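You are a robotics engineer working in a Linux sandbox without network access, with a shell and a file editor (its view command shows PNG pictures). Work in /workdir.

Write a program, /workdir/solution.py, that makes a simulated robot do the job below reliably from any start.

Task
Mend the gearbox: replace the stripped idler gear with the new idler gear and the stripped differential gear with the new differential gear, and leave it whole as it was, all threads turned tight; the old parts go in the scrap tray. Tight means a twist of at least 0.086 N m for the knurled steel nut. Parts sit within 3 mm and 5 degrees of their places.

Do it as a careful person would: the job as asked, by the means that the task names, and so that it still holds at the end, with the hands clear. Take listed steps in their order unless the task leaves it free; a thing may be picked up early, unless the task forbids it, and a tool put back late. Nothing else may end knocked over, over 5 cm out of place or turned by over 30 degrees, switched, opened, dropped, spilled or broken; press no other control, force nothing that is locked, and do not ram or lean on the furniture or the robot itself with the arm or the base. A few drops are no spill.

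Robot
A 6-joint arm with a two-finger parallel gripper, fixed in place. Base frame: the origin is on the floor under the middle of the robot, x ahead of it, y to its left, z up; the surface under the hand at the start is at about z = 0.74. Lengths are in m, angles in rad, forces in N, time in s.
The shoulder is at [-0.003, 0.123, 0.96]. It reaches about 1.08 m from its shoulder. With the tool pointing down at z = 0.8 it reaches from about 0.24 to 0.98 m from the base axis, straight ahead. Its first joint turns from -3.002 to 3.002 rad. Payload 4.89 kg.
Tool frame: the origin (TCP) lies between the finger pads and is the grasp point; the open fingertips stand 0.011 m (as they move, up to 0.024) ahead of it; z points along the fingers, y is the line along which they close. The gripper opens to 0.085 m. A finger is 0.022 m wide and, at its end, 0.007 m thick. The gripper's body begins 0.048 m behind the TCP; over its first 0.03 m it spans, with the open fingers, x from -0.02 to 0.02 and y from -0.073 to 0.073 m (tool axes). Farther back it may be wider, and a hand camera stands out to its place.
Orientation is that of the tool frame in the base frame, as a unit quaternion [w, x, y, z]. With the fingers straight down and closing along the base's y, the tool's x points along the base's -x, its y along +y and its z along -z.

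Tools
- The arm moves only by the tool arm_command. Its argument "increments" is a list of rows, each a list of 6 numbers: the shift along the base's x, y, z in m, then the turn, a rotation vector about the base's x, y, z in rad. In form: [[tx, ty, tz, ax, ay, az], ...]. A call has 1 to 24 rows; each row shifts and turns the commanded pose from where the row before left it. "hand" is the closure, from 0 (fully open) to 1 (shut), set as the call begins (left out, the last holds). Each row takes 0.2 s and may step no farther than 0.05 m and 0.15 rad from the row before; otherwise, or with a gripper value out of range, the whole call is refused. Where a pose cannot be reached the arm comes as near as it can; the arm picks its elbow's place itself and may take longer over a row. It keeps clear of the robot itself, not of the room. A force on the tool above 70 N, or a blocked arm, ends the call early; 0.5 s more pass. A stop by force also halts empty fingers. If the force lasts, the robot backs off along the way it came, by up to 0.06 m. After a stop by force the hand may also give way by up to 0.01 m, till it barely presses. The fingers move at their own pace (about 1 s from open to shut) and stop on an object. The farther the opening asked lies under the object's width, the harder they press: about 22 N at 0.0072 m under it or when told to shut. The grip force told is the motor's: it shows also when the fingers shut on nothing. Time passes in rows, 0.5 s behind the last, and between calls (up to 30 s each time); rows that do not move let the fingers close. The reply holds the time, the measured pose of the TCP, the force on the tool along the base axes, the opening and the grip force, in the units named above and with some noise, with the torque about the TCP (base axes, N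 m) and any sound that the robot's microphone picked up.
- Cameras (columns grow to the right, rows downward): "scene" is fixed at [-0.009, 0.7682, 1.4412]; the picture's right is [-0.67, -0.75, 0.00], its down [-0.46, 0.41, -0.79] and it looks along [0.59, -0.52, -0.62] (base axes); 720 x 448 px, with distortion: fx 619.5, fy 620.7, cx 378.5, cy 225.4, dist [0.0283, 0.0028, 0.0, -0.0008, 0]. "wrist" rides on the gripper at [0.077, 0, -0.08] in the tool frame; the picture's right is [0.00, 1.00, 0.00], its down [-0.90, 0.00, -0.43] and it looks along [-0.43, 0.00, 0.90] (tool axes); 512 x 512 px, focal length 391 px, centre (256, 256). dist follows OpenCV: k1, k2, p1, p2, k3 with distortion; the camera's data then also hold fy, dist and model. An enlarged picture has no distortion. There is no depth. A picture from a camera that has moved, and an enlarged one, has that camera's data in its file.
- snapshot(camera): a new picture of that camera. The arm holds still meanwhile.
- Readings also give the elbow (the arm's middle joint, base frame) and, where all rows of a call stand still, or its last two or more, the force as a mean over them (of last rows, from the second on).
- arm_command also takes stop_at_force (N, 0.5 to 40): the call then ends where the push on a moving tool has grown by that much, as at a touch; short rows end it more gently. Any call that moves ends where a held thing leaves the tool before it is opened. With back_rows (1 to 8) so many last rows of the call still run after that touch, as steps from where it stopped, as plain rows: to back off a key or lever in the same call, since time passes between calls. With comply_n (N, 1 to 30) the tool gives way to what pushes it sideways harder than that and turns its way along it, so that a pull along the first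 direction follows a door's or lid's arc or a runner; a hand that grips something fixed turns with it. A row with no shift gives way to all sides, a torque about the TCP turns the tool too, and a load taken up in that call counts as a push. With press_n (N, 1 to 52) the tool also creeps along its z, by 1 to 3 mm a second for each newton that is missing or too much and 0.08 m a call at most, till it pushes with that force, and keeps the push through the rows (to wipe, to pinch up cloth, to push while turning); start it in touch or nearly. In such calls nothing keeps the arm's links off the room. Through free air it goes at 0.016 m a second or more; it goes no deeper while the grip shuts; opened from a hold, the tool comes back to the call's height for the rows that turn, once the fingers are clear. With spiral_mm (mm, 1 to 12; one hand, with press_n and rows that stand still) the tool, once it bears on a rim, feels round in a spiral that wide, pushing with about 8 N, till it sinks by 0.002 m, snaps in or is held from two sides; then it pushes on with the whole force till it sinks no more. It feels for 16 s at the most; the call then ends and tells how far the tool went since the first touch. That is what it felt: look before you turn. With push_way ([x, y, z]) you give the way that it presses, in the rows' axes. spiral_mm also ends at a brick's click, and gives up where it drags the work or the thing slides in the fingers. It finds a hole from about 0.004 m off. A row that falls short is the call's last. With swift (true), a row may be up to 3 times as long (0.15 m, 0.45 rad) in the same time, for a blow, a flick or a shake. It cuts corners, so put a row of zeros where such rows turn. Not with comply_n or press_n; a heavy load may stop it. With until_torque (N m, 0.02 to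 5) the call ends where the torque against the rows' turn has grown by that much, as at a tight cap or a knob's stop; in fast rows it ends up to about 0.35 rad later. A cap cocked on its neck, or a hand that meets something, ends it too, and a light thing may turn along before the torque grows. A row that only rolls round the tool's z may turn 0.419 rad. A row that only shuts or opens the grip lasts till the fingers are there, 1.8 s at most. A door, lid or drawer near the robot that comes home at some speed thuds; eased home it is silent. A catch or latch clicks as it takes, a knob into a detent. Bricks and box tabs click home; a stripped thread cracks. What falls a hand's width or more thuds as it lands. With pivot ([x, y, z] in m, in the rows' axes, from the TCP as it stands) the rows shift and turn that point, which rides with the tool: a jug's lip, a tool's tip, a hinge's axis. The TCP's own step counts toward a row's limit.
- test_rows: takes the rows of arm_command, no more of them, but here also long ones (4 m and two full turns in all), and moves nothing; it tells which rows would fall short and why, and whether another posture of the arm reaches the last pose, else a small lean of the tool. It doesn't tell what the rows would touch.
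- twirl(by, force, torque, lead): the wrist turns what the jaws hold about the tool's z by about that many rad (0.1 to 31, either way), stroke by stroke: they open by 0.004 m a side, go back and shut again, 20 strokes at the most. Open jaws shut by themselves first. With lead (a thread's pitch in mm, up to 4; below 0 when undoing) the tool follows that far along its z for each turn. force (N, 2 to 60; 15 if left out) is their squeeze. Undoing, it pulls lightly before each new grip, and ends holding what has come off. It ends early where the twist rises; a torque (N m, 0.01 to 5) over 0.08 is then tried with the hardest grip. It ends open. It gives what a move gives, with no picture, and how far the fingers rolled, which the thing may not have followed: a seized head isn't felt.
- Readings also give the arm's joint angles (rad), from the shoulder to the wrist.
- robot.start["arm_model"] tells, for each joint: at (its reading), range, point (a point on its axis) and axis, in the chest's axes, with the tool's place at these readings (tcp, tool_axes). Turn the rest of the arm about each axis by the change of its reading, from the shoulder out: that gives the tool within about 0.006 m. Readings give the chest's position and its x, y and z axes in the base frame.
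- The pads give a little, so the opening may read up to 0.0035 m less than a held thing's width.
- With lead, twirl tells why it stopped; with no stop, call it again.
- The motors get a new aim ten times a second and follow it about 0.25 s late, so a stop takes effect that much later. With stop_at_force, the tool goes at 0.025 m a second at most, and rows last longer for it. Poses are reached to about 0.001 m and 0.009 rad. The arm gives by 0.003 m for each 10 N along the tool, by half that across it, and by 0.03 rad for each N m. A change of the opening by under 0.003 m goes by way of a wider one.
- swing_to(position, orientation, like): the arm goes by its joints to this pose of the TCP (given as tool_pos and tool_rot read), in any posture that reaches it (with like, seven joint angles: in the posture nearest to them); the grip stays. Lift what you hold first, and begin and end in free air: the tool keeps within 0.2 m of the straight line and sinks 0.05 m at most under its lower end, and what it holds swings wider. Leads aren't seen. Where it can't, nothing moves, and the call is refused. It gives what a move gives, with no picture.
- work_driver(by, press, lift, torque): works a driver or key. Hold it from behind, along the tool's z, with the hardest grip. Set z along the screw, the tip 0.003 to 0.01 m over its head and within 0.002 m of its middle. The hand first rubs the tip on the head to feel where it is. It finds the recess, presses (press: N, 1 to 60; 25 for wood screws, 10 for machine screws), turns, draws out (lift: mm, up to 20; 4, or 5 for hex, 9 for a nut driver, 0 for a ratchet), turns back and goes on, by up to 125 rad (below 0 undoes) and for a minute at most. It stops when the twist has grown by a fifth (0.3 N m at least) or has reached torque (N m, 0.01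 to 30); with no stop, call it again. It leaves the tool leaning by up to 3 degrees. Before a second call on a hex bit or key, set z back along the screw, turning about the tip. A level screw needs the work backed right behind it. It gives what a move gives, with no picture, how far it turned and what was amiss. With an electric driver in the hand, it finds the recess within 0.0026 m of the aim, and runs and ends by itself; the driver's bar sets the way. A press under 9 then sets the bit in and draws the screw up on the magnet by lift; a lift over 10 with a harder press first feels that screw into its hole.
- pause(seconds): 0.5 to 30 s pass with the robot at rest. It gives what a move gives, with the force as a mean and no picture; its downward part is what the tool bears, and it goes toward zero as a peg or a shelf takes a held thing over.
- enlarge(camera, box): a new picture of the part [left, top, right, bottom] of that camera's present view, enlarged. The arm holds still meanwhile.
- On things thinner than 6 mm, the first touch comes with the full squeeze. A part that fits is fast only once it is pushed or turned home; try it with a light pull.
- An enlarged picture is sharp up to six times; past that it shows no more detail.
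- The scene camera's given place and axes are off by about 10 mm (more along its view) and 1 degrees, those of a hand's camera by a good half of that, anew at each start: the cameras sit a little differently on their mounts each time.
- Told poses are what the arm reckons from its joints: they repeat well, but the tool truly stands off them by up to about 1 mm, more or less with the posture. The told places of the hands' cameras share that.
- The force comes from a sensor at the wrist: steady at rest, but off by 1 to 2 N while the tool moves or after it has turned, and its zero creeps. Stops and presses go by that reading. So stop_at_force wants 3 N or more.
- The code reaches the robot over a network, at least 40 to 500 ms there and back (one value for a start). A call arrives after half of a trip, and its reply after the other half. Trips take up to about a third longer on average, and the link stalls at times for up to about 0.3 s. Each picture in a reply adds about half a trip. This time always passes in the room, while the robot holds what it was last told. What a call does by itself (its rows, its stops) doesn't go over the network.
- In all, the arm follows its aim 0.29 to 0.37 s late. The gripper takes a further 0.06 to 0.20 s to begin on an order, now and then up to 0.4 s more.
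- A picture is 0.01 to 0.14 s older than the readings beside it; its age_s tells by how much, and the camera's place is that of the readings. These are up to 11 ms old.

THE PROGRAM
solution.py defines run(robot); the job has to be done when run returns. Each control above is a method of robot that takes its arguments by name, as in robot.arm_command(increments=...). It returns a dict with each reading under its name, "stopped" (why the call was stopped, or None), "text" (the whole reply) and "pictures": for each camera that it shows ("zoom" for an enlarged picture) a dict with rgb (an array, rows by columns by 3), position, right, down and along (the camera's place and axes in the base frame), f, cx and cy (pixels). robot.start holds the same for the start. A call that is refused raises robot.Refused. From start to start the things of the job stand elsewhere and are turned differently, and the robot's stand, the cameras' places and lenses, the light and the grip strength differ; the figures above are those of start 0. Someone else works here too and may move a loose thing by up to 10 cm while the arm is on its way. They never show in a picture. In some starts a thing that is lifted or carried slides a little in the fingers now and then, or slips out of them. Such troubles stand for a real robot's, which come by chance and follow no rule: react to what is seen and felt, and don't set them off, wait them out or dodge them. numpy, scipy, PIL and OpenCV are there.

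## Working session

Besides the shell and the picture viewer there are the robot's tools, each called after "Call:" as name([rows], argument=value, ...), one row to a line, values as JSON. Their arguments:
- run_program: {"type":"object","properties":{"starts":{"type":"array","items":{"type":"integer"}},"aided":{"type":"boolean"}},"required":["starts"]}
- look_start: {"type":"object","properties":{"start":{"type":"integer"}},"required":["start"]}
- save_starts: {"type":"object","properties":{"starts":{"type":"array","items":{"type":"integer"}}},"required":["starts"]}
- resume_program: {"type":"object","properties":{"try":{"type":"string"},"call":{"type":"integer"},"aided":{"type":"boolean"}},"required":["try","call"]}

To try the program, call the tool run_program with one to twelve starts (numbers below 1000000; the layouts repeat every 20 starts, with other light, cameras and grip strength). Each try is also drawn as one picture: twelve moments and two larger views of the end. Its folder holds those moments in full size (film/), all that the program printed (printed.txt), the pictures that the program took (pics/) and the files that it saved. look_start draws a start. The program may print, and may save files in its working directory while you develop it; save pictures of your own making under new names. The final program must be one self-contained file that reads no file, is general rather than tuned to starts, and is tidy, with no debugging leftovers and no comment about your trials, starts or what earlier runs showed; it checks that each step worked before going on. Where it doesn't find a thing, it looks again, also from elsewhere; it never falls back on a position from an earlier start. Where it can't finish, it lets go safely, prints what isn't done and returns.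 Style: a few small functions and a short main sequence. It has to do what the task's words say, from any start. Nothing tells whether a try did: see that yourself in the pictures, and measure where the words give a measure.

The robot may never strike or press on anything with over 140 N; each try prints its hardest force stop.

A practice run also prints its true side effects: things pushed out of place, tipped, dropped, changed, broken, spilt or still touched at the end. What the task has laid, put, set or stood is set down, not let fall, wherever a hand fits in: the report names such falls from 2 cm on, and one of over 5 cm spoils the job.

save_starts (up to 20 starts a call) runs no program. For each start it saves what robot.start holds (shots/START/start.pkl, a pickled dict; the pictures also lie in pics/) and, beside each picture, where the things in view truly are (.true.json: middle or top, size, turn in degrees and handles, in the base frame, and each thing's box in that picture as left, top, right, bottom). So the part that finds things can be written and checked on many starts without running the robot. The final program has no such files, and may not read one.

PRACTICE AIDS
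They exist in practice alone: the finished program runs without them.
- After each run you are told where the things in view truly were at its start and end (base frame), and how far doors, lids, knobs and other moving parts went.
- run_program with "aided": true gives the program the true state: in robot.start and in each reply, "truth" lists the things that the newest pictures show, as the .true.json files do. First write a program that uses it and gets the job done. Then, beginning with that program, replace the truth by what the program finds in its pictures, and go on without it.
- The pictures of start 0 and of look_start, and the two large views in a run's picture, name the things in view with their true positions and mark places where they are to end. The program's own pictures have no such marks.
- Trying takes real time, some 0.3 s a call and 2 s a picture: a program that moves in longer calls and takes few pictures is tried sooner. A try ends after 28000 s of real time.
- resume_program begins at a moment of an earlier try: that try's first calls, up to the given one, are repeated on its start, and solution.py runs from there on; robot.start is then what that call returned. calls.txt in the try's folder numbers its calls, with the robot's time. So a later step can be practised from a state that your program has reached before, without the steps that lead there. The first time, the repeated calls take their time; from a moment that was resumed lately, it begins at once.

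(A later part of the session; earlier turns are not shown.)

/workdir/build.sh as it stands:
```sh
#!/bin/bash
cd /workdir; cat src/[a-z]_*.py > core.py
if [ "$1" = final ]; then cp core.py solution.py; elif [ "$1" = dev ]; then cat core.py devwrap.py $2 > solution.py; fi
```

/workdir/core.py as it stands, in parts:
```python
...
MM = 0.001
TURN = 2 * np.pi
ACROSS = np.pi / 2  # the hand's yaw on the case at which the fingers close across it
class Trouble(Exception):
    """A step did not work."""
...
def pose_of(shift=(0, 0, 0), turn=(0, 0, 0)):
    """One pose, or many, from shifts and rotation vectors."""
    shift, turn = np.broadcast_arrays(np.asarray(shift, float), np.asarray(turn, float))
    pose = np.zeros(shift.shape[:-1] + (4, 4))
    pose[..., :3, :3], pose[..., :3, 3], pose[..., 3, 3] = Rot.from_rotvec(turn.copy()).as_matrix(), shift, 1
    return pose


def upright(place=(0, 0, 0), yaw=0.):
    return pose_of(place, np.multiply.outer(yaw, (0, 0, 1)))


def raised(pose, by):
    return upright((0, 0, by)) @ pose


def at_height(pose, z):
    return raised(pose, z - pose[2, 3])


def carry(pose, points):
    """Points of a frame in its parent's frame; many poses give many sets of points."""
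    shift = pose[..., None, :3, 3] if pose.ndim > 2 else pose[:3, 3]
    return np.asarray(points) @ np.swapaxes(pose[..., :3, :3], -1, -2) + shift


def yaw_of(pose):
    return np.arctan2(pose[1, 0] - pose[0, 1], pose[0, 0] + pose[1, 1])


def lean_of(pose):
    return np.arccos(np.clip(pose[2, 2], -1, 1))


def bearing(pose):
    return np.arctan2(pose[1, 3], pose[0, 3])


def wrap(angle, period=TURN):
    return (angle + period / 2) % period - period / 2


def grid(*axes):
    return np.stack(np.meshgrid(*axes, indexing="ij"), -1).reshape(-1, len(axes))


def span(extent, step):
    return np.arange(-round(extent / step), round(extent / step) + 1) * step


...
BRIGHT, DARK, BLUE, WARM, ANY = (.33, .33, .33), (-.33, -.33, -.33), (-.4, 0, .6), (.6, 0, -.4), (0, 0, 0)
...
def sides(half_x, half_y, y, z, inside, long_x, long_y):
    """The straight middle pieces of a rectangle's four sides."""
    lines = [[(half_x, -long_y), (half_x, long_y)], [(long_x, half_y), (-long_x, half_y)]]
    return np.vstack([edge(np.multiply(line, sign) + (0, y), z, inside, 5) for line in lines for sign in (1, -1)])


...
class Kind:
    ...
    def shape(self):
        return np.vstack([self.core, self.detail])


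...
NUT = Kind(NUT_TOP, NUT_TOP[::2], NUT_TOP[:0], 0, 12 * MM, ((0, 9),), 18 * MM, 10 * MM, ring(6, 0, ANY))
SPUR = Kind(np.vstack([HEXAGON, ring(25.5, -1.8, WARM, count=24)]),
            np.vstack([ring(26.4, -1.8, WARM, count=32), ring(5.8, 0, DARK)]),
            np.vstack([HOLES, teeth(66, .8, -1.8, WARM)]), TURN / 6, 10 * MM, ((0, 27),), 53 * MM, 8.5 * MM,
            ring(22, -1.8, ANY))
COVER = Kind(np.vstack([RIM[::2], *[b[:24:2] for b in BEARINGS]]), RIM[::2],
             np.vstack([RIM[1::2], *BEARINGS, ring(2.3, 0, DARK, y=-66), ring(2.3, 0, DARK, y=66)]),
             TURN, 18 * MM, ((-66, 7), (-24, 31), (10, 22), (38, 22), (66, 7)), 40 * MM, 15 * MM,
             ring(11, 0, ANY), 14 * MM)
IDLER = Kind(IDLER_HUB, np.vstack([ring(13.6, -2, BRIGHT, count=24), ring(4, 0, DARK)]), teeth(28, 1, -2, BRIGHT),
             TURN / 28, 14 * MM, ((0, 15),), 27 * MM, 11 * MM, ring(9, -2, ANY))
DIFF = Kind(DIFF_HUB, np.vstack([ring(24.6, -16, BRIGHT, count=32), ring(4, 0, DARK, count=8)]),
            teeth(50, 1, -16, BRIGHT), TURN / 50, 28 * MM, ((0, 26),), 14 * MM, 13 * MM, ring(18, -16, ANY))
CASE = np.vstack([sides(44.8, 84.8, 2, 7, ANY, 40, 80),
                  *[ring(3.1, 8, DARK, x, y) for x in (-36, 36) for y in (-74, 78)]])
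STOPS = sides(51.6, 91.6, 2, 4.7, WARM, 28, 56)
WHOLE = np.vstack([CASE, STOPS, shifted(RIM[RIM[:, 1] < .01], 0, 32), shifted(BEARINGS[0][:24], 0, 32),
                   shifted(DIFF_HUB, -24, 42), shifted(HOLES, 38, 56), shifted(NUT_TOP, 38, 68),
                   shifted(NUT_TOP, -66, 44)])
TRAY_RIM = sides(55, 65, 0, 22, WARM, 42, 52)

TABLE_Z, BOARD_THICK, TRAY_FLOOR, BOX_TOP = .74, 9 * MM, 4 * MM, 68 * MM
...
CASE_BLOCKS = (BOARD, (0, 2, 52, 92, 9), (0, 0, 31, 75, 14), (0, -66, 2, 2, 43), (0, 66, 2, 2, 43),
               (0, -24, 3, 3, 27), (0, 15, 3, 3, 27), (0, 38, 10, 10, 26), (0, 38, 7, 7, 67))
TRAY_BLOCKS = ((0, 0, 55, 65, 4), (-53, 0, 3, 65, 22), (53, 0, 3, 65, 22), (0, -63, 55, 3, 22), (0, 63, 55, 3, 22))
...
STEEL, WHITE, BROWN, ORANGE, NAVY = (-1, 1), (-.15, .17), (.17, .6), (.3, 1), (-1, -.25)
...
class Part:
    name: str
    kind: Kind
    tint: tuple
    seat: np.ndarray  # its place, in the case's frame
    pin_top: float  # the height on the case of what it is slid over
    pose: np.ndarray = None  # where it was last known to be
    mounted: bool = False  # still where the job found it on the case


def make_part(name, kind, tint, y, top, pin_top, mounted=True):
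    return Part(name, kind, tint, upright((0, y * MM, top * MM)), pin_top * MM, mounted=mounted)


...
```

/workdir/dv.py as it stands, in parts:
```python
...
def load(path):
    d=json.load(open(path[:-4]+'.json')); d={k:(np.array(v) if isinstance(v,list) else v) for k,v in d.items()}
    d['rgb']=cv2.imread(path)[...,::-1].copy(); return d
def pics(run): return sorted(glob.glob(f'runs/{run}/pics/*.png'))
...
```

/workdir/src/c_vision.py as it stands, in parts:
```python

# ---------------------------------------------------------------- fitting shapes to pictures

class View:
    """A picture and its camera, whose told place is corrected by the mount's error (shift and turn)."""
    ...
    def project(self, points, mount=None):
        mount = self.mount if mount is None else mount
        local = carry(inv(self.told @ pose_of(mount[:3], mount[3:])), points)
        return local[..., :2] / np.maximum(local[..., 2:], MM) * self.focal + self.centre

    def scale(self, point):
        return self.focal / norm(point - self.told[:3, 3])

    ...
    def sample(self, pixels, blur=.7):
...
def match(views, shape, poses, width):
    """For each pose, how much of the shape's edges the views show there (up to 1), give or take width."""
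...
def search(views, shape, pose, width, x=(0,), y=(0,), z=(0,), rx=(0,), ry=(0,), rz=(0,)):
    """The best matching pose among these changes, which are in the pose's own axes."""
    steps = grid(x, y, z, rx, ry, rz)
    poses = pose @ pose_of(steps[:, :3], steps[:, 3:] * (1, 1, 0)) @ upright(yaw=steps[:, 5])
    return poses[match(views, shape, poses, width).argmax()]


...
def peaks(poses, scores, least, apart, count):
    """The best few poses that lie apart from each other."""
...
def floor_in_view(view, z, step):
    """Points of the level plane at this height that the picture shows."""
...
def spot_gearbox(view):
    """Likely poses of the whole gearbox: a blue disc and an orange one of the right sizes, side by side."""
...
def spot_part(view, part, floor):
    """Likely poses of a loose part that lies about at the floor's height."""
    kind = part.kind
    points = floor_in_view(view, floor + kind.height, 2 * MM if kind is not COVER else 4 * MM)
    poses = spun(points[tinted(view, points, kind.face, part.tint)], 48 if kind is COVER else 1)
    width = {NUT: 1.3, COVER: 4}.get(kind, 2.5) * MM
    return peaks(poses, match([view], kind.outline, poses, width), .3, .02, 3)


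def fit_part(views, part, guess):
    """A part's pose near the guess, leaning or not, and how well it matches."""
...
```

```bash
cd /workdir && python3 - <<'EOF'
s=open('src/c_vision.py').read()
s=s.replace("return peaks(poses, match([view], kind.outline, poses, width), .3, .02, 3)","return peaks(poses, match([view], kind.outline, poses, width), .25, .02, 6)")
s+='''
def spot_tray(view, floor):
    """The tray's pose if the picture shows all of it, else None."""
    step = 2 * MM
    points = floor_in_view(view, floor + 20 * MM, step)
    red, green, blue = view.sample(view.project(points), 1.5).T
    points = points[(red > 1.8 * green + 5) & (green < 1.4 * blue + 5)]
    if len(points) < 1500:
        return None
    points = points[norm(points - np.median(points, 0), axis=1) < .095]
    (x, y), (a, b), degrees = cv2.minAreaRect(points[:, :2].astype(np.float32))
    whole = .1 < min(a, b) < .125 and .12 < max(a, b) < .145
    return upright((x, y, floor), np.radians(degrees) + (a > b) * TURN / 4) if whole else None


def fit_mount(views, case):
    """From views of the whole gearbox: its pose and how well it matches. Sets the views' mount."""
    points, pixels = WHOLE[::8, :3], []
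    for view in views:
        near = span(30 * MM, 2.5 * MM)
        pose = search([view], WHOLE[::3], case, 2.5 * MM, near, near, span(12 * MM, 6 * MM), rz=span(.08, .04))
        pose, _ = refine([view], WHOLE, pose, (.005,) * 3 + (.02,) * 3, (3, 2, 1.5, 1, .6))
        pixels.append(view.project(carry(pose, points)))

    def placed(change):
        return case @ upright((change[6], change[7], 0), change[8])

    def misfit(change):
        seen = [view.project(carry(placed(change), points), change[:6]) for view in views]
        return np.r_[.1 * np.ravel(np.subtract(seen, pixels)), change[:6] / .01]

    change = least_squares(misfit, np.zeros(9), x_scale=MM, loss="soft_l1", f_scale=.2).x
    for view in views:
        view.mount = change[:6]
    return refine(views, WHOLE, placed(change), (.003, .003, 0, 0, 0, .02), (1.5, 1, .6, .4), np.full(6, .005))

'''
open('src/c_vision.py','w').write(s)
s=open('src/b_models.py').read()
s=s.replace("TRAY_RIM = sides(55, 65, 0, 22, WARM, 42, 52)\n","")
s=s.replace("    mounted: bool = False  # still where the job found it on the case","    mounted: bool = False  # known to sit in its place; a nut is then tight")
open('src/b_models.py','w').write(s)
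EOF
cat > src/d_arm.py <<'EOF'

# ---------------------------------------------------------------- the arm

OPEN, SHUT = .085, 0.
STILL = [0.] * 6
GAPS = np.array([0, 8.8, 17.2, 25.2, 34.4, 42.4, 51.2, 68.5, 85.3]) * MM
CLOSURES = [1, .9, .8, .7, .6, .5, .4, .2, 0]
TIPS = np.array([24.4, 24.5, 24.6, 24.3, 23.6, 22.7, 21.2, 17.3, 11.3]) * MM


def fingertips(gap):
    """How far the fingertips reach below the hand's origin."""
    return np.interp(gap, GAPS, TIPS)


class Arm:
    def __init__(self, robot):
        self.robot, self.reading = robot, robot.start
        self.aim = self.pose

    @property
    def pose(self):
        turn = Rot.from_quat(np.roll(self.reading["tool_rot"], -1)) * Rot.from_rotvec((0, np.pi, 0))
        return pose_of(self.reading["tool_pos"], turn.as_rotvec())

    @property
    def gap(self):
        return self.reading["finger_gap"]

    @property
    def twist(self):
        return self.reading["ft_torque"][2]

    def middle_yaw(self, pose):
        """The hand's yaw at that place with the wrist in the middle of its range."""
        return self.reading["joint angles"][0] + wrap(bearing(pose) - bearing(self.pose))

    def unwound(self, pose):
        return self.middle_yaw(pose) + wrap(yaw_of(pose) - self.middle_yaw(pose))

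    def between(self, target, count):
        """Evenly spaced poses from the present aim to the target, both included."""
        ends = [np.r_[pose[:3, 3], self.unwound(pose),
                      Rot.from_matrix((upright(yaw=-yaw_of(pose)) @ pose)[:3, :3]).as_rotvec()]
                for pose in (self.aim, target)]
        way = np.linspace(*ends, count + 1)
        return upright(way[:, :3], way[:, 3]) @ pose_of(turn=way[:, 4:])

    def command(self, rows, gap=None, **options):
        """Run the rows; False if the call was stopped."""
        if gap is not None:
            options["hand"] = float(np.interp(gap, GAPS, CLOSURES))
        self.reading = self.robot.arm_command(increments=np.array(rows, float).tolist(), **options)
        if self.reading["stopped"]:
            self.aim = self.pose
        return not self.reading["stopped"]

    def move(self, target, gap=None, step=.04, **options):
        """Go straight to the target; False if something stopped the hand on the way."""
        path = self.between(target, 20)
        turning = Rot.from_matrix(path[1:, :3, :3] @ path[:-1, :3, :3].transpose(0, 2, 1)).magnitude().max() * 20
        path = self.between(target, 1 + int(max(norm(target[:3, 3] - self.aim[:3, 3]) / step, turning / .14)))
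        turns = Rot.from_matrix(path[1:, :3, :3] @ path[:-1, :3, :3].transpose(0, 2, 1)).as_rotvec()
        rows = np.vstack([np.c_[np.diff(path[:, :3, 3], axis=0), turns], STILL])
        if not all(self.command(some, gap, **options) for some in np.array_split(rows, 1 + (len(rows) - 1) // 24)):
            return False
        self.aim = target
        return True

    def go(self, target, gap=None, **options):
        if not self.move(target, gap, **options):
            raise Trouble(f"the hand was stopped: {self.reading['stopped']}")

    def line_up(self, target):
        """Come down to the target in two guarded legs, each of which makes good the error of the last."""
        for height in (5 * MM, 0):
            self.aim = self.pose
            self.go(raised(target, height), step=5 * MM, stop_at_force=6)

    def feel(self, z, force=4):
        """Move slowly up or down to that height; True if the hand met something first."""
        return not self.move(at_height(self.aim, z), step=2 * MM, stop_at_force=force)

    def set_gap(self, gap):
        self.command([STILL], gap)

    def roll(self, yaw, gap, rise=0., step=.41, **options):
        """Set the fingers, then turn the wrist alone; False if the call was stopped."""
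        turn = yaw - self.unwound(self.aim)
        count = 1 + int(abs(turn) / step)
        self.aim = raised(self.aim, rise) @ upright(yaw=turn)
        return self.command([STILL, [0, 0, rise, 0, 0, 0]] + [[0, 0, 0, 0, 0, turn / count]] * count, gap, **options)

    def swing(self, target):
        """Go round the robot to the target, high above the things on the table."""
        level = max(self.aim[2, 3], TABLE_Z + .34)
        self.go(at_height(self.aim, level), OPEN)
        start, turn = self.aim, bearing(target) - bearing(self.aim)
        ahead = upright(yaw=-turn) @ at_height(target, level)
        count = 1 + int(abs(turn) / .4)
        for share, pose in zip(np.linspace(0, 1, count + 1)[1:], self.between(ahead, count)[1:]):
            self.go(upright(yaw=share * turn) @ pose)

EOF
sed -i 's/        start, turn = self.aim, bearing(target) - bearing(self.aim)/        turn = bearing(target) - bearing(self.aim)/' src/d_arm.py
cat > src/e_bench.py <<'EOF'

# ---------------------------------------------------------------- knowing where things are

GOOD_FIT = .4
SURVEY = [(x, y, .25) for x in (-.06, -.22) for y in (-.14, .05, -.33, .22)]  # places of the hand over the case


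class Bench:
    """Looks for the things on the bench and keeps track of them."""

    def __init__(self, robot, parts):
        self.robot, self.arm, self.parts = robot, Arm(robot), parts
        self.lens = View(robot.start["pictures"]["wrist"])
        self.camera = inv(self.arm.pose) @ self.lens.told
        self.mount = np.zeros(6)
        self.case = self.tray = None
        self.held = self.load = None  # the part in the hand and its pose in the hand's frame

    @property
    def floor(self):
        return self.case[2, 3]

    def look(self, points=None):
        """A picture from the hand's camera, enlarged on the points if they are given."""
        if points is None:
            return View(self.robot.snapshot(camera="wrist")["pictures"]["wrist"], self.mount)
        self.lens.told, size = self.arm.pose @ self.camera, len(self.lens.rgb)
        pixels = self.lens.project(points, self.mount)
        half = int(min(np.ptp(pixels, axis=0).max() / 2 + 36, size / 2))
        middle = np.clip((pixels.min(0) + pixels.max(0)) / 2, half, size - half).astype(int)
        box = np.r_[middle - half, middle + half].tolist()
        return View(self.robot.enlarge(camera="wrist", box=box)["pictures"]["zoom"], self.mount)

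    def travel(self, target, gap=None):
        """Go to the target, or to as low above it as is safe, passing over all that stands in between."""
        hang, reach = TIPS.max(), .06
        if self.held:
            body = carry(self.load, footprint(self.held.kind) - (0, 0, self.held.kind.height))
            hang, reach = max(hang, -body[:, 2].min()), max(.03, norm(body[:, :2], axis=1).max()) + .01
        path = self.arm.between(target, 20)
        over = np.all(np.abs(carry(inv(self.case), path[:, :3, 3])[:, :2]) < np.add((.031, .075), reach), axis=1)
        levels = self.floor + hang + np.where(over, BOX_TOP + 8 * MM, 36 * MM)
        low = np.flatnonzero(over & (path[:, 2, 3] < levels - MM))
        stops = {20, *low[:1], *low[-1:]} | ({0} if path[0, 2, 3] < levels[0] - MM else set())
        for index in sorted(stops):
            self.arm.go(at_height(path[index], max(levels[index], path[index, 2, 3])), gap if index else None,
                        step=.03 if self.held else .045)

    def ground(self, points, margin=0., but=None):
        """The height of what stands under each point, or within the margin of it."""
        heights = np.full(points.shape[:-1], self.floor - BOARD_THICK)
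        for frame, blocks in ((self.case, CASE_BLOCKS), (self.tray, TRAY_BLOCKS * (self.tray is not None))):
            for x, y, half_x, half_y, top in np.multiply(blocks, MM):
                within = np.abs(carry(inv(frame), points)[..., :2] - (x, y)) < np.add((half_x, half_y), margin)
                heights[within.all(-1) & (heights < self.floor + top)] = self.floor + top
        for part in self.parts:
            if part is not but and part.pose is not None:
                for y, radius in np.multiply(part.kind.discs, MM):
                    centre = carry(part.pose, (0, y, 0))
                    within = norm(points[..., :2] - centre[:2], axis=-1) < radius + margin
                    heights[within & (heights < centre[2])] = centre[2]
        return heights

    def set_case(self, pose):
        self.case = pose
        for part in self.parts:
            if part.mounted:
                part.pose = pose @ part.seat

    def find_gearbox(self):
        """Find the whole gearbox, and learn from it how the hand's camera sits."""
        start = self.arm.aim
        for turn in (0, .7, -.7):
            if turn:
                self.arm.swing(upright(yaw=turn) @ start)
            scene = View(self.robot.snapshot(camera="scene")["pictures"]["scene"])
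            for guess in spot_gearbox(scene):
                self.arm.swing(guess @ upright((-.08, 0, 0)))
                if any(self.calibrate(pose) for pose in spot_gearbox(self.look())):
                    return
        raise Trouble("the gearbox was not found")

    def calibrate(self, guess):
        self.case, self.mount, views = guess, np.zeros(6), []
        for place, yaw in (((-.08, -.14, .25), 0), ((-.06, .05, .25), 0), ((0, 0, .15), -ACROSS), ((0, 0, .15), 0),
                           ((0, 0, .15), ACROSS)):
            self.travel(guess @ upright(place, yaw))
            views.append(self.look())
        pose, score = fit_mount(views, guess)
        if score < GOOD_FIT:
            return False
        self.arm.go(pose @ upright((0, 38 * MM, BOX_TOP + fingertips(SHUT) + .025), ACROSS), SHUT)
        if not self.arm.feel(self.arm.aim[2, 3] - .05):
            raise Trouble("the top of the gearbox was not felt")
        rise = self.arm.pose[2, 3] - fingertips(SHUT) - BOX_TOP - pose[2, 3]
        self.mount = views[0].mount + np.r_[rise * views[0].told[2, :3], 0, 0, 0]
        self.set_case(raised(pose, rise))
        self.arm.go(raised(self.arm.aim, .04))
        return True

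    def find_case(self):
        for place, yaw, reach, step in (((0, 0, .135), 0, 8 * MM, MM), ((0, 0, .135), ACROSS, 8 * MM, MM),
                                        ((-.06, 0, .25), 0, .12, 4 * MM)):
            self.travel(self.case @ upright(place, yaw), OPEN)
            views, near = [self.look()], span(reach, step)
            pose = search(views, np.vstack([CASE, STOPS])[::2], self.case, step, near, near,
                          rz=span(4 * reach, 10 * step))
            pose, score = refine(views, CASE, pose, (.003, .003, 0, 0, 0, .03), (step / MM, 1, .6, .4))
            if score > GOOD_FIT:
                return self.set_case(pose)
        raise Trouble("the case was not found")

    def survey(self, near):
        """Pictures of the bench from above, beginning near that place."""
        stands = self.case @ upright(SURVEY)
        for index in np.argsort(norm(stands[:, :2, 3] - near[:2, 3], axis=1)):
            self.travel(stands[index], OPEN)
            yield self.look()

    def find_tray(self):
        for view in self.survey(self.case @ upright((0, .2, 0)) if self.tray is None else self.tray):
            pose = spot_tray(view, self.floor)
            if pose is not None:
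                self.tray = pose @ upright(yaw=np.pi * (np.cos(yaw_of(pose) - yaw_of(self.case)) < 0))
                return
        raise Trouble("the scrap tray was not found")

    def inspect(self, part, guess):
        """Look at a part closely from two sides; its pose is noted if it is really there."""
        views = []
        for side in sorted((-.7, .7), key=lambda side: abs(wrap(yaw_of(self.case) + side - yaw_of(self.arm.aim)))):
            height = .125 if part.kind is COVER else .08
            self.travel(upright(guess[:3, 3] + (0, 0, height), yaw_of(self.case) + side), OPEN)
            views.append(self.look(carry(guess, footprint(part.kind))))
        pose, score = fit_part(views, part, guess)
        if score > GOOD_FIT:
            part.pose = pose
        return score > GOOD_FIT

    def find(self, part):
        """Find a part where it was last seen, or else anywhere on the bench."""
        if part.pose is not None and self.inspect(part, part.pose):
            return
        others = np.array([other.pose[:3, 3] for other in self.parts if other is not part and other.pose is not None])
        for view in self.survey(self.case @ upright((0, -.14, 0)) if part.pose is None else part.pose):
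            for guess in spot_part(view, part, self.floor):
                apart = norm(view.project(others) - view.project(guess[:3, 3]), axis=1).min()
                if apart > 12 * MM * view.scale(guess[:3, 3]) and self.inspect(part, guess):
                    return
        raise Trouble(f"the {part.name} was not found")

EOF
cat >> src/b_models.py <<'EOF'

def footprint(kind, spare=0.):
    """Points that cover a part's top, and so much to spare round it."""
    points = grid(span(.06, 4 * MM), span(.1, 4 * MM), [0])
    return points[np.any([norm(points - (0, y * MM, 0), axis=1) <= radius * MM + spare
                          for y, radius in kind.discs], axis=0)]


def finger_points(kind, spare=0.):
    """Points that cover the fingers' ends, in the hand's frame, as they close on such a part."""
    y = np.linspace(kind.width / 2, kind.width / 2 + 18 * MM + spare, 7)
    return grid(np.linspace(-1, 1, 7) * (11 * MM + spare), np.r_[-y, y], [-fingertips(kind.width)])

EOF
cat > src/f_work.py <<'EOF'

# ---------------------------------------------------------------- handling the parts

LEAD, THREAD = .7 * MM, 4.3 * MM  # a nut's rise for each turn, and from tight to free
PLAY = 12 * MM  # how much wider than a part the fingers open


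class Mechanic(Bench):
    """Takes parts off, lays them down and fits them."""

    def best_grip(self, part):
        """The hand's pose in the part's frame: across it if there is room for the fingers."""
        kind = part.kind
        ahead = yaw_of(part.pose if kind in (SPUR, COVER) else self.case) + ACROSS - yaw_of(part.pose)
        turns = np.arange(2) * np.pi if kind is COVER else np.arange(36) * TURN / 36
        grips = upright((0, kind.grip_y, fingertips(kind.width) - kind.depth), ahead + turns)
        hands = part.pose @ grips
        tips = carry(hands, finger_points(kind))
        room = sum(np.minimum((tips[..., 2] - self.ground(tips, margin, part)).min(-1), MM) for margin in (0, 3 * MM))
        wrist = np.array([abs(self.arm.unwound(hand) - self.arm.middle_yaw(hand)) for hand in hands])
        cost = np.abs(wrap(turns)) + 5 * np.abs(hands[:, 2, 1]) - room / MM + 20 * np.maximum(wrist - 2.3, 0)
        return grips[cost.argmin()]

    def reach_for(self, part):
        """Bring the open fingers down round a part."""
        if lean_of(part.pose) < .06:
            part.pose = upright(part.pose[:3, 3], yaw_of(part.pose))
        hand = part.pose @ self.best_grip(part)
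        above = hand @ upright((0, 0, part.kind.depth + 3 * MM))
        self.travel(raised(above, .02), part.kind.width + PLAY)
        self.arm.line_up(above)
        self.arm.aim = self.arm.pose
        self.arm.go(hand, step=2.5 * MM, stop_at_force=4)

    def check_grip(self):
        part = self.held
        if abs(self.arm.gap - part.kind.width + MM) > 3.5 * MM:
            raise Trouble(f"the {part.name} is not in the hand")

    def see_grip(self):
        """Look how the part lies in the fingers, for it may have slid."""
        self.check_grip()
        part, expected = self.held, self.arm.pose @ self.load
        views = [self.look(carry(expected, footprint(part.kind)))]
        pose, score = fit_held(views, part, expected)
        if score < .3:
            raise Trouble(f"the {part.name} does not lie right in the hand")
        self.load = inv(self.arm.pose) @ pose

    def pick_up(self, part):
        """Grip a part, unscrew it if it is a nut on its thread, and lift it clear."""
        self.reach_for(part)
        on_pin = self.is_on_pin(part)
        clear = self.entry(part) - (part.pose[2, 3] - self.floor - part.seat[2, 3]) if on_pin else 8 * MM
        if part.kind is NUT and part.mounted:
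            clear -= self.turn_nut(part, 6.8 * TURN, SHUT)
        part.mounted = False
        for _ in range(8):
            self.arm.set_gap(SHUT)
            start = self.arm.aim
            self.held, self.load = part, inv(self.arm.pose) @ part.pose
            self.check_grip()
            if not self.arm.feel(start[2, 3] + clear, 6):
                return self.check_grip()
            self.check_grip()
            self.held = None
            self.arm.go(start, part.kind.width + PLAY, step=2 * MM)
            if part.kind is not NUT or not on_pin:
                break
            self.turn_nut(part, TURN, SHUT)
        raise Trouble(f"the {part.name} does not come free")

    def let_go(self):
        part, self.held = self.held, None
        part.pose = self.arm.pose @ self.load
        self.arm.set_gap(part.kind.width + PLAY)

    def hand_for(self, pose):
        """The hand's pose that brings the held part to that pose, or to one that looks the same."""
        miss = wrap(yaw_of(self.case) + ACROSS - yaw_of(pose @ inv(self.load)))
        pitch = self.held.kind.pitch
        return pose @ upright(yaw=miss - wrap(miss, pitch) if pitch else miss) @ inv(self.load)

    def free_place(self, frame, floor, wish):
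        """A pose for the held part on a floor of that frame, near the wished place, with room for the fingers."""
        part, level = self.held, frame[2, 3] + floor
        places = grid(span(.08, .01), span(.28, .01), [floor + part.kind.height])
        poses = frame @ upright(places[np.argsort(norm(places[:, :2] - wish, axis=1))])
        for spare in (12 * MM, 4 * MM):
            fingers = carry(inv(poses[0]) @ self.hand_for(poses[0]), finger_points(part.kind, spare))
            around = np.vstack([footprint(part.kind, spare), fingers])
            for pose in poses:
                if (self.ground(carry(pose, around), but=part).max() < level + MM
                        and self.ground(carry(pose, footprint(part.kind)), but=part).min() > level - MM):
                    return pose
        raise Trouble(f"there is no room for the {part.name}")

    def lay_down(self, pose):
        self.travel(self.hand_for(pose))
        self.see_grip()
        hand = self.hand_for(pose)
        self.arm.line_up(raised(hand, 5 * MM))
        self.check_grip()
        if not self.arm.feel(hand[2, 3] - 12 * MM, 3.5):
            raise Trouble(f"the {self.held.name} met no floor")
        self.let_go()

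    def lay_aside(self):
        wish = (-.05, .2) if self.held.kind is COVER else (0, -.14)
        self.lay_down(self.free_place(self.case, 0, wish))

    def entry(self, part):
        """How high over its seat a part is clear of its pin."""
        return part.pin_top - part.seat[2, 3] + part.kind.height + 3 * MM

    def offset(self, part):
        """A part's pose as seen from its seat."""
        return inv(self.case @ part.seat) @ part.pose

    def is_on_pin(self, part):
        x, y, z = self.offset(part)[:3, 3]
        return np.hypot(x, y) < 2.5 * MM and -2 * MM < z < self.entry(part) - 6 * MM

    def is_seated(self, part):
        offset = self.offset(part)
        spin = wrap(yaw_of(offset), part.kind.pitch) if part.kind.pitch else 0
        return self.is_on_pin(part) and offset[2, 3] < 1.5 * MM and lean_of(offset) < .07 and abs(spin) < .07

    def insert(self):
        """Slide the held part over its pin, feeling for the hole where it catches."""
        part, seat = self.held, self.case @ self.held.seat
        self.travel(self.hand_for(seat))
        self.see_grip()
        hand = self.hand_for(seat)
        self.arm.line_up(raised(hand, self.entry(part)))
        self.see_grip()
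        hand = self.hand_for(seat)
        self.arm.aim = self.arm.pose
        self.arm.go(raised(hand, self.entry(part) - MM), step=2 * MM)
        rest = hand[2, 3] + (THREAD if part.kind is NUT else 0)
        for _ in range(4):
            self.arm.feel(rest - 4 * MM)
            self.check_grip()
            if self.arm.pose[2, 3] < rest + 2 * MM:
                return self.let_go()
            self.arm.command([STILL] * 5, press_n=6, spiral_mm=3)
            self.arm.aim = self.arm.pose
        raise Trouble(f"the {part.name} does not go on")

    def swing_room(self, nut):
        """The yaws between which the hand may turn a nut: less where it stands beside the shaft."""
        beside = 0 < abs(nut.seat[1, 3] - 38 * MM) < .05
        if beside:
            return self.arm.unwound(self.case @ upright(yaw=ACROSS)) + np.array([-.8, .8])
        return self.arm.middle_yaw(nut.pose) + np.array([-2.7, 2.7])

    def turn_nut(self, nut, angle, gap):
        """Turn a nut stroke by stroke (above 0 undoes), following it along its thread; gives how far it rose."""
        low, high = self.swing_room(nut)
        count, before = 1 + int(abs(angle) / (high - low)), nut.pose[2, 3]
        begin = (low + high - angle / count) / 2
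        seat, rise = self.floor + nut.seat[2, 3], 0.
        for _ in range(count):
            free = self.arm.roll(begin, NUT.width + 7 * MM, rise) and self.arm.roll(begin + angle / count, gap)
            if not free or abs(self.arm.gap - NUT.width + MM) > 2.5 * MM:
                raise Trouble(f"the {nut.name} could not be turned")
            rise = np.clip(nut.pose[2, 3] + angle / count * LEAD / TURN, seat, seat + THREAD) - nut.pose[2, 3]
            nut.pose = raised(nut.pose, rise)
        nut.pose = raised(nut.pose, -rise)
        return nut.pose[2, 3] - before

    def tighten(self, nut):
        """Run a nut down its stud with a light grip, then turn it with a hard one till the twist is there."""
        height = np.clip(self.offset(nut)[2, 3], 0, THREAD)
        nut.pose = raised(self.case @ nut.seat, height)
        self.reach_for(nut)
        self.turn_nut(nut, -(height / LEAD + .1) * TURN, NUT.width - 4 * MM)
        middle, firm = self.swing_room(nut).mean(), 0
        for _ in range(30):
            self.arm.roll(middle + .35, NUT.width + 7 * MM)
            self.arm.roll(middle - .35, SHUT, step=.1, until_torque=.16)
            loaded = self.arm.twist
            self.arm.set_gap(NUT.width + 7 * MM)
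            firm += loaded - self.arm.twist > .07
            if firm == 3:
                nut.mounted = True
                return
        raise Trouble(f"the {nut.name} does not get tight")

    def recover(self):
        """After a step went wrong: lift the hand, and lay down what it still holds."""
        part = self.held
        if part and self.arm.gap < part.kind.width - 4.5 * MM:
            part.pose = at_height(self.arm.pose @ self.load, self.floor + part.kind.height)
            self.held = None
        if not self.held and self.arm.gap < OPEN - PLAY:
            self.arm.set_gap(self.arm.gap + PLAY / 2)
        self.arm.aim = self.arm.pose
        self.arm.move(at_height(self.arm.aim, max(self.arm.aim[2, 3], self.floor + .11)), step=5 * MM, stop_at_force=10)
        if self.held:
            self.lay_aside()

EOF
cat > src/g_job.py <<'EOF'

# ---------------------------------------------------------------- the steps: each says True once it sees its result

def locate(mechanic, part):
    mechanic.find(part)
    return True


def set_aside(mechanic, part):
    if part.mounted:
        mechanic.find_case()
    else:
        mechanic.find(part)
        x, y, z = carry(inv(mechanic.case), part.pose[:3, 3])
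        if lean_of(part.pose) < .1 and z < part.kind.height + 2 * MM and (abs(x) > .06 or abs(y) > .1):
            return True
    mechanic.pick_up(part)
    mechanic.lay_aside()


def scrap(mechanic, part):
    if part.mounted:
        mechanic.find_case()
        if mechanic.inspect(part, part.pose):  # the new gear is to mesh as this one does
            part.seat[:] = part.seat @ upright(yaw=wrap(yaw_of(mechanic.offset(part)), part.kind.pitch))
        mechanic.find_tray()
        part.pose = mechanic.case @ part.seat
    else:
        mechanic.find_tray()
        mechanic.find(part)
        x, y, z = carry(inv(mechanic.tray), part.pose[:3, 3])
        if abs(x) < .045 and abs(y) < .055 and z < TRAY_FLOOR + part.kind.height + 3 * MM:
            return True
    mechanic.pick_up(part)
    mechanic.lay_down(mechanic.free_place(mechanic.tray, TRAY_FLOOR, (0, .03 if part.kind is IDLER else -.02)))


def fit(mechanic, part):
    mechanic.find_case()
    mechanic.find(part)
    if mechanic.is_seated(part) and (part.mounted or part.kind is not NUT):
        part.mounted = True
        return True
    if part.kind is NUT and mechanic.is_on_pin(part) and not part.mounted:
        mechanic.tighten(part)
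    else:
        mechanic.pick_up(part)
        mechanic.insert()


def persist(mechanic, step, part):
    """Repeat a step till it is seen to be done."""
    trouble = None
    for _ in range(8):
        try:
            if trouble:
                mechanic.recover()
            trouble = None
            if step(mechanic, part):
                return
        except Trouble as error:
            trouble = error
    raise trouble or Trouble(f"the {part.name} does not stay where it is put")


def withdraw(mechanic):
    """Leave the hand empty and clear of the work."""
    try:
        if mechanic.case is not None:
            mechanic.recover()
            mechanic.travel(mechanic.case @ upright((-.08, 0, .25)), OPEN)
    except Trouble as trouble:
        print(f"The hand could not withdraw: {trouble}.")


def run(robot):
    top_nut = make_part("spur gear's nut", NUT, STEEL, 38, 68, 67)
    spur = make_part("spur gear", SPUR, ORANGE, 38, 56, 67)
    nuts = [make_part("cover's nut", NUT, STEEL, y, 44, 43) for y in (-66, 66)]
    cover = make_part("cover", COVER, NAVY, 0, 32, 67)
    old = [make_part("stripped idler gear", IDLER, BROWN, 15, 28, 27),
           make_part("stripped differential gear", DIFF, BROWN, -24, 42, 27)]
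    new = [Part(gear.name.replace("stripped", "new"), gear.kind, WHITE, gear.seat, gear.pin_top) for gear in old]
    outer = [top_nut, spur, *nuts, cover]
    mechanic = Mechanic(robot, outer + old + new)
    steps = ([(locate, gear) for gear in new] + [(set_aside, part) for part in outer]
             + [(scrap, gear) for gear in old] + [(fit, part) for part in new + outer[::-1]])
    try:
        mechanic.find_gearbox()
        mechanic.find_tray()
        while steps:
            persist(mechanic, *steps[0])
            steps.pop(0)
        print("The gearbox is mended.")
    except (Trouble, robot.Refused) as trouble:
        left = "; ".join(f"{step.__name__.replace('_', ' ')} the {part.name}" for step, part in steps)
        print(f"Stopped, because {trouble}. Not done: {left}.")
    withdraw(mechanic)
EOF
cat >> src/c_vision.py <<'EOF'

def fit_held(views, part, expected):
    """A held part's pose, which is the expected one unless the picture says otherwise, and how well it matches."""
    spread = (.0007, .0007, .002, .02, .02, .05 * bool(part.kind.pitch))
    pose, score = refine(views, part.kind.shape, expected, spread)
    if score < .5:
        moved, better = fit_part(views, part, expected)
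        if better > score + .1:
            return moved, better
    return pose, score

EOF
cat > devwrap.py <<'EOF'


# ======== practice-only logging ========
import time as _time, traceback as _tb, pickle as _pk, functools as _ft
_L=open('log.txt','w',buffering=1); _S={'n':0,'t':0,'truth':[],'pics':[],'rec':[]}
def log(*a): print(f"[{_S['n']} {_S['t']:.0f}]",*a,file=_L)
def _f(p):
    return 'None' if p is None else f"({p[0,3]*1e3:.1f} {p[1,3]*1e3:.1f} {p[2,3]*1e3:.1f} y{np.degrees(yaw_of(p)):.1f} l{np.degrees(lean_of(p)):.1f})"
_SKIP=('tool_pos','tool_rot','contact_force','ft_torque','finger_gap','grip_force','joint','elbow','chest','clock','mean force')
class _Robot:
    def __init__(s,r): s._r=r; s.start=r.start; s.Refused=r.Refused
    def __getattr__(s,k):
        def call(**kw):
            _S['n']+=1
            try: r=getattr(s._r,k)(**kw)
            except s._r.Refused as e:
                log('REFUSED',k,e); raise
            _S['t']=r.get('clock',_S['t'])
            if k in('snapshot','enlarge'):
                _S['pics'].append(_S['n']); _S['truth']=r.get('truth',[])
                for t in _S['truth']:
                    if 'centre' in t:
                        key=f"{t['name']} {t['centre']} yaw {t['yaw']} tilt {t['tilt']}"
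                        if key not in _S.setdefault('seen',set()): _S['seen'].add(key); log('   T',key)
            elif 'tool_pos' in r:
                a=Arm.__new__(Arm); a.reading=r
                ex=' | '.join(l for l in r['text'].split('\n') if not l.startswith(_SKIP))
                o={q:(round(v,2) if isinstance(v,float) else v) for q,v in kw.items() if q!='increments'}
                log('  .',len(kw.get('increments',[])),o,_f(a.pose),'F',r['contact_force'],'Tz',r['ft_torque'][2],'gap',r['finger_gap'],r['grip_force'],('STOP '+str(r['stopped'])[:90] if r['stopped'] else ''),ex[:200] if 'sound' in ex or 'spiral_mm' in kw or r['stopped'] else '')
            return r
        return call
def _true(part,pose):
    c=carry(pose,(0,0,-part.kind.height/2)); name={'spur gear':'spur gear','cover':'gearbox cover'}.get(part.name,'knurled steel nut' if 'nut' in part.name else part.name.replace('new ',''))
    T=[t for t in _S['truth'] if t['name']==name and 'centre' in t]
    if not T: return ''
    t=min(T,key=lambda t:norm(c-t['centre'])); return f"err {((c-t['centre'])*1e3).round(1).tolist()} true yaw {t['yaw']} tilt {t['tilt']}"
def _wrapfit(name):
    f=globals()[name]
    def g(views,part,guess):
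        t=_time.process_time(); pose,score=f(views,part,guess); pics=_S['pics'][-len(views):]
        log(' FIT',name,part.name,pics,f'{score:.2f}',_f(pose),'moved',_f(inv(guess)@pose),_true(part,pose),f'{_time.process_time()-t:.1f}s')
        _S['rec'].append((name,part.name,pics,views[0].mount,guess,pose,score,_S['truth'])); _pk.dump(_S['rec'],open('rec.pkl','wb'))
        return pose,score
    globals()[name]=g
_wrapfit('fit_part'); _wrapfit('fit_held')
_fm=fit_mount
def fit_mount(views,case):
    pose,score=_fm(views,case); log(' MOUNT',f'{score:.2f}',views[0].mount.round(4),_f(pose),[round(float(match([v],WHOLE,pose[None],.0003)[0]),2) for v in views]); return pose,score
_rf=refine
def refine(views,shape,*a,**k):
    pose,score=_rf(views,shape,*a,**k)
    if shape is CASE: log(' CASE',_S['pics'][-1],f'{score:.2f}',_f(pose))
    return pose,score
def _wrapm(cls,name):
    f=getattr(cls,name)
    def g(s,*a,**k):
        log('>',name,*[x.name for x in a if isinstance(x,Part)])
        try: r=f(s,*a,**k)
        except Trouble as e:
            if not getattr(e,'seen',0): log('TROUBLE',e); e.seen=1
            raise
        if name=='calibrate': log(' CAL',s.mount.round(4),_f(s.case))
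        if name=='find_tray': log(' TRAY',_f(inv(s.case)@s.tray))
        if name=='find' : log(' OFFSET',a[0].name,_f(s.offset(a[0])))
        if name=='see_grip' : log(' LOAD',s.held.name,_f(s.load))
        return r
    setattr(cls,name,g)
for _n in 'calibrate find_case find_tray find pick_up lay_down insert tighten recover see_grip let_go'.split(): _wrapm(Mechanic,_n)
_ps=persist
def persist(m,step,part):
    log('STEP',step.__name__,part.name); return _ps(m,step,part)
_run=run
def run(robot):
    try: _run(_Robot(robot))
    except Exception:
        log('CRASH',_tb.format_exc()); print(_tb.format_exc()[-600:])
    log('END')
EOF
./build.sh dev; python3 -c "import solution"; wc -l core.py
cat > t9.py <<'EOF'
from dv import *
import time
cal=pickle.load(open('cal.pkl','rb'))
for s in (2,3,8,10,13,18,5,7):
    m,P=cal[s]; L=pics(f'010_start{s}')
    g=spot_gearbox(View(load(L[2]))); t=time.time()
    V=[View(load(L[i])) for i in(3,4,6,7,8)]; Q,q=fit_mount(V,g[0])
    T=[spot_tray(View(load(L[i]),m),.749) for i in(4,5)]
    C,c=refine([V[3]],CASE,Q,(.003,.003,0,0,0,.03))
    print(s,len(g),round(q,2),((V[0].mount-m)*1e3).round(1),((inv(P)@Q)[:2,3]*1e3).round(2),round(time.time()-t,1),[None if t is None else (((inv(P)@t)[:2,3]*1e3).round(),round(np.degrees(yaw_of(inv(P)@t)))) for t in T],round(c,2),((inv(Q)@C)[:2,3]*1e3).round(2))
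EOF
python3 t9.py
```

```text
979 core.py
2 1 0.56 [ 0.1  0.1 -0.1  0.3 -0.7  0.3] [-0.01 -0.  ] 8.4 [None, (array([ 59., 212.]), -180)] 0.45 [-0.02  0.18]
3 1 0.55 [ 0.1  0.  -0.1 -0.  -0.6 -0. ] [0.02 0.  ] 7.1 [None, (array([ 59., 212.]), -180)] 0.42 [0.07 0.19]
8 1 0.56 [ 0.1 -0.1 -0.1 -0.7 -0.4 -0.7] [-0.01  0.03] 7.0 [(array([ 58., 204.]), 180), (array([ 59., 211.]), 180)] 0.43 [0.1  0.15]
10 1 0.56 [ 0.1 -0.1  0.  -0.6 -0.5 -0.3] [-0.03  0.02] 6.7 [None, (array([ 60., 212.]), 0)] 0.44 [-0.07  0.28]
13 1 0.55 [ 0.2 -0.  -0.1 -0.3 -0.7 -0.5] [-0.05  0.02] 6.8 [None, (array([ 59., 212.]), -180)] 0.45 [-0.14  0.12]
18 1 0.54 [ 0.2 -0.  -0.1 -0.3 -1.  -0.4] [ 0.02 -0.04] 6.9 [None, (array([ 59., 212.]), 180)] 0.47 [ 0.11 -0.05]
5 1 0.53 [ 0.   0.2 -0.1  0.7  0.1  0. ] [0.04 0.03] 6.6 [None, (array([ 60., 211.]), 180)] 0.4 [-0.01  0.19]
7 1 0.56 [ 0.1 -0.1 -0.1 -0.4 -0.4 -0.1] [0.01 0.02] 6.5 [(array([ 57., 203.]), -180), (array([ 59., 211.]), -180)] 0.42 [0.12 0.05]
```

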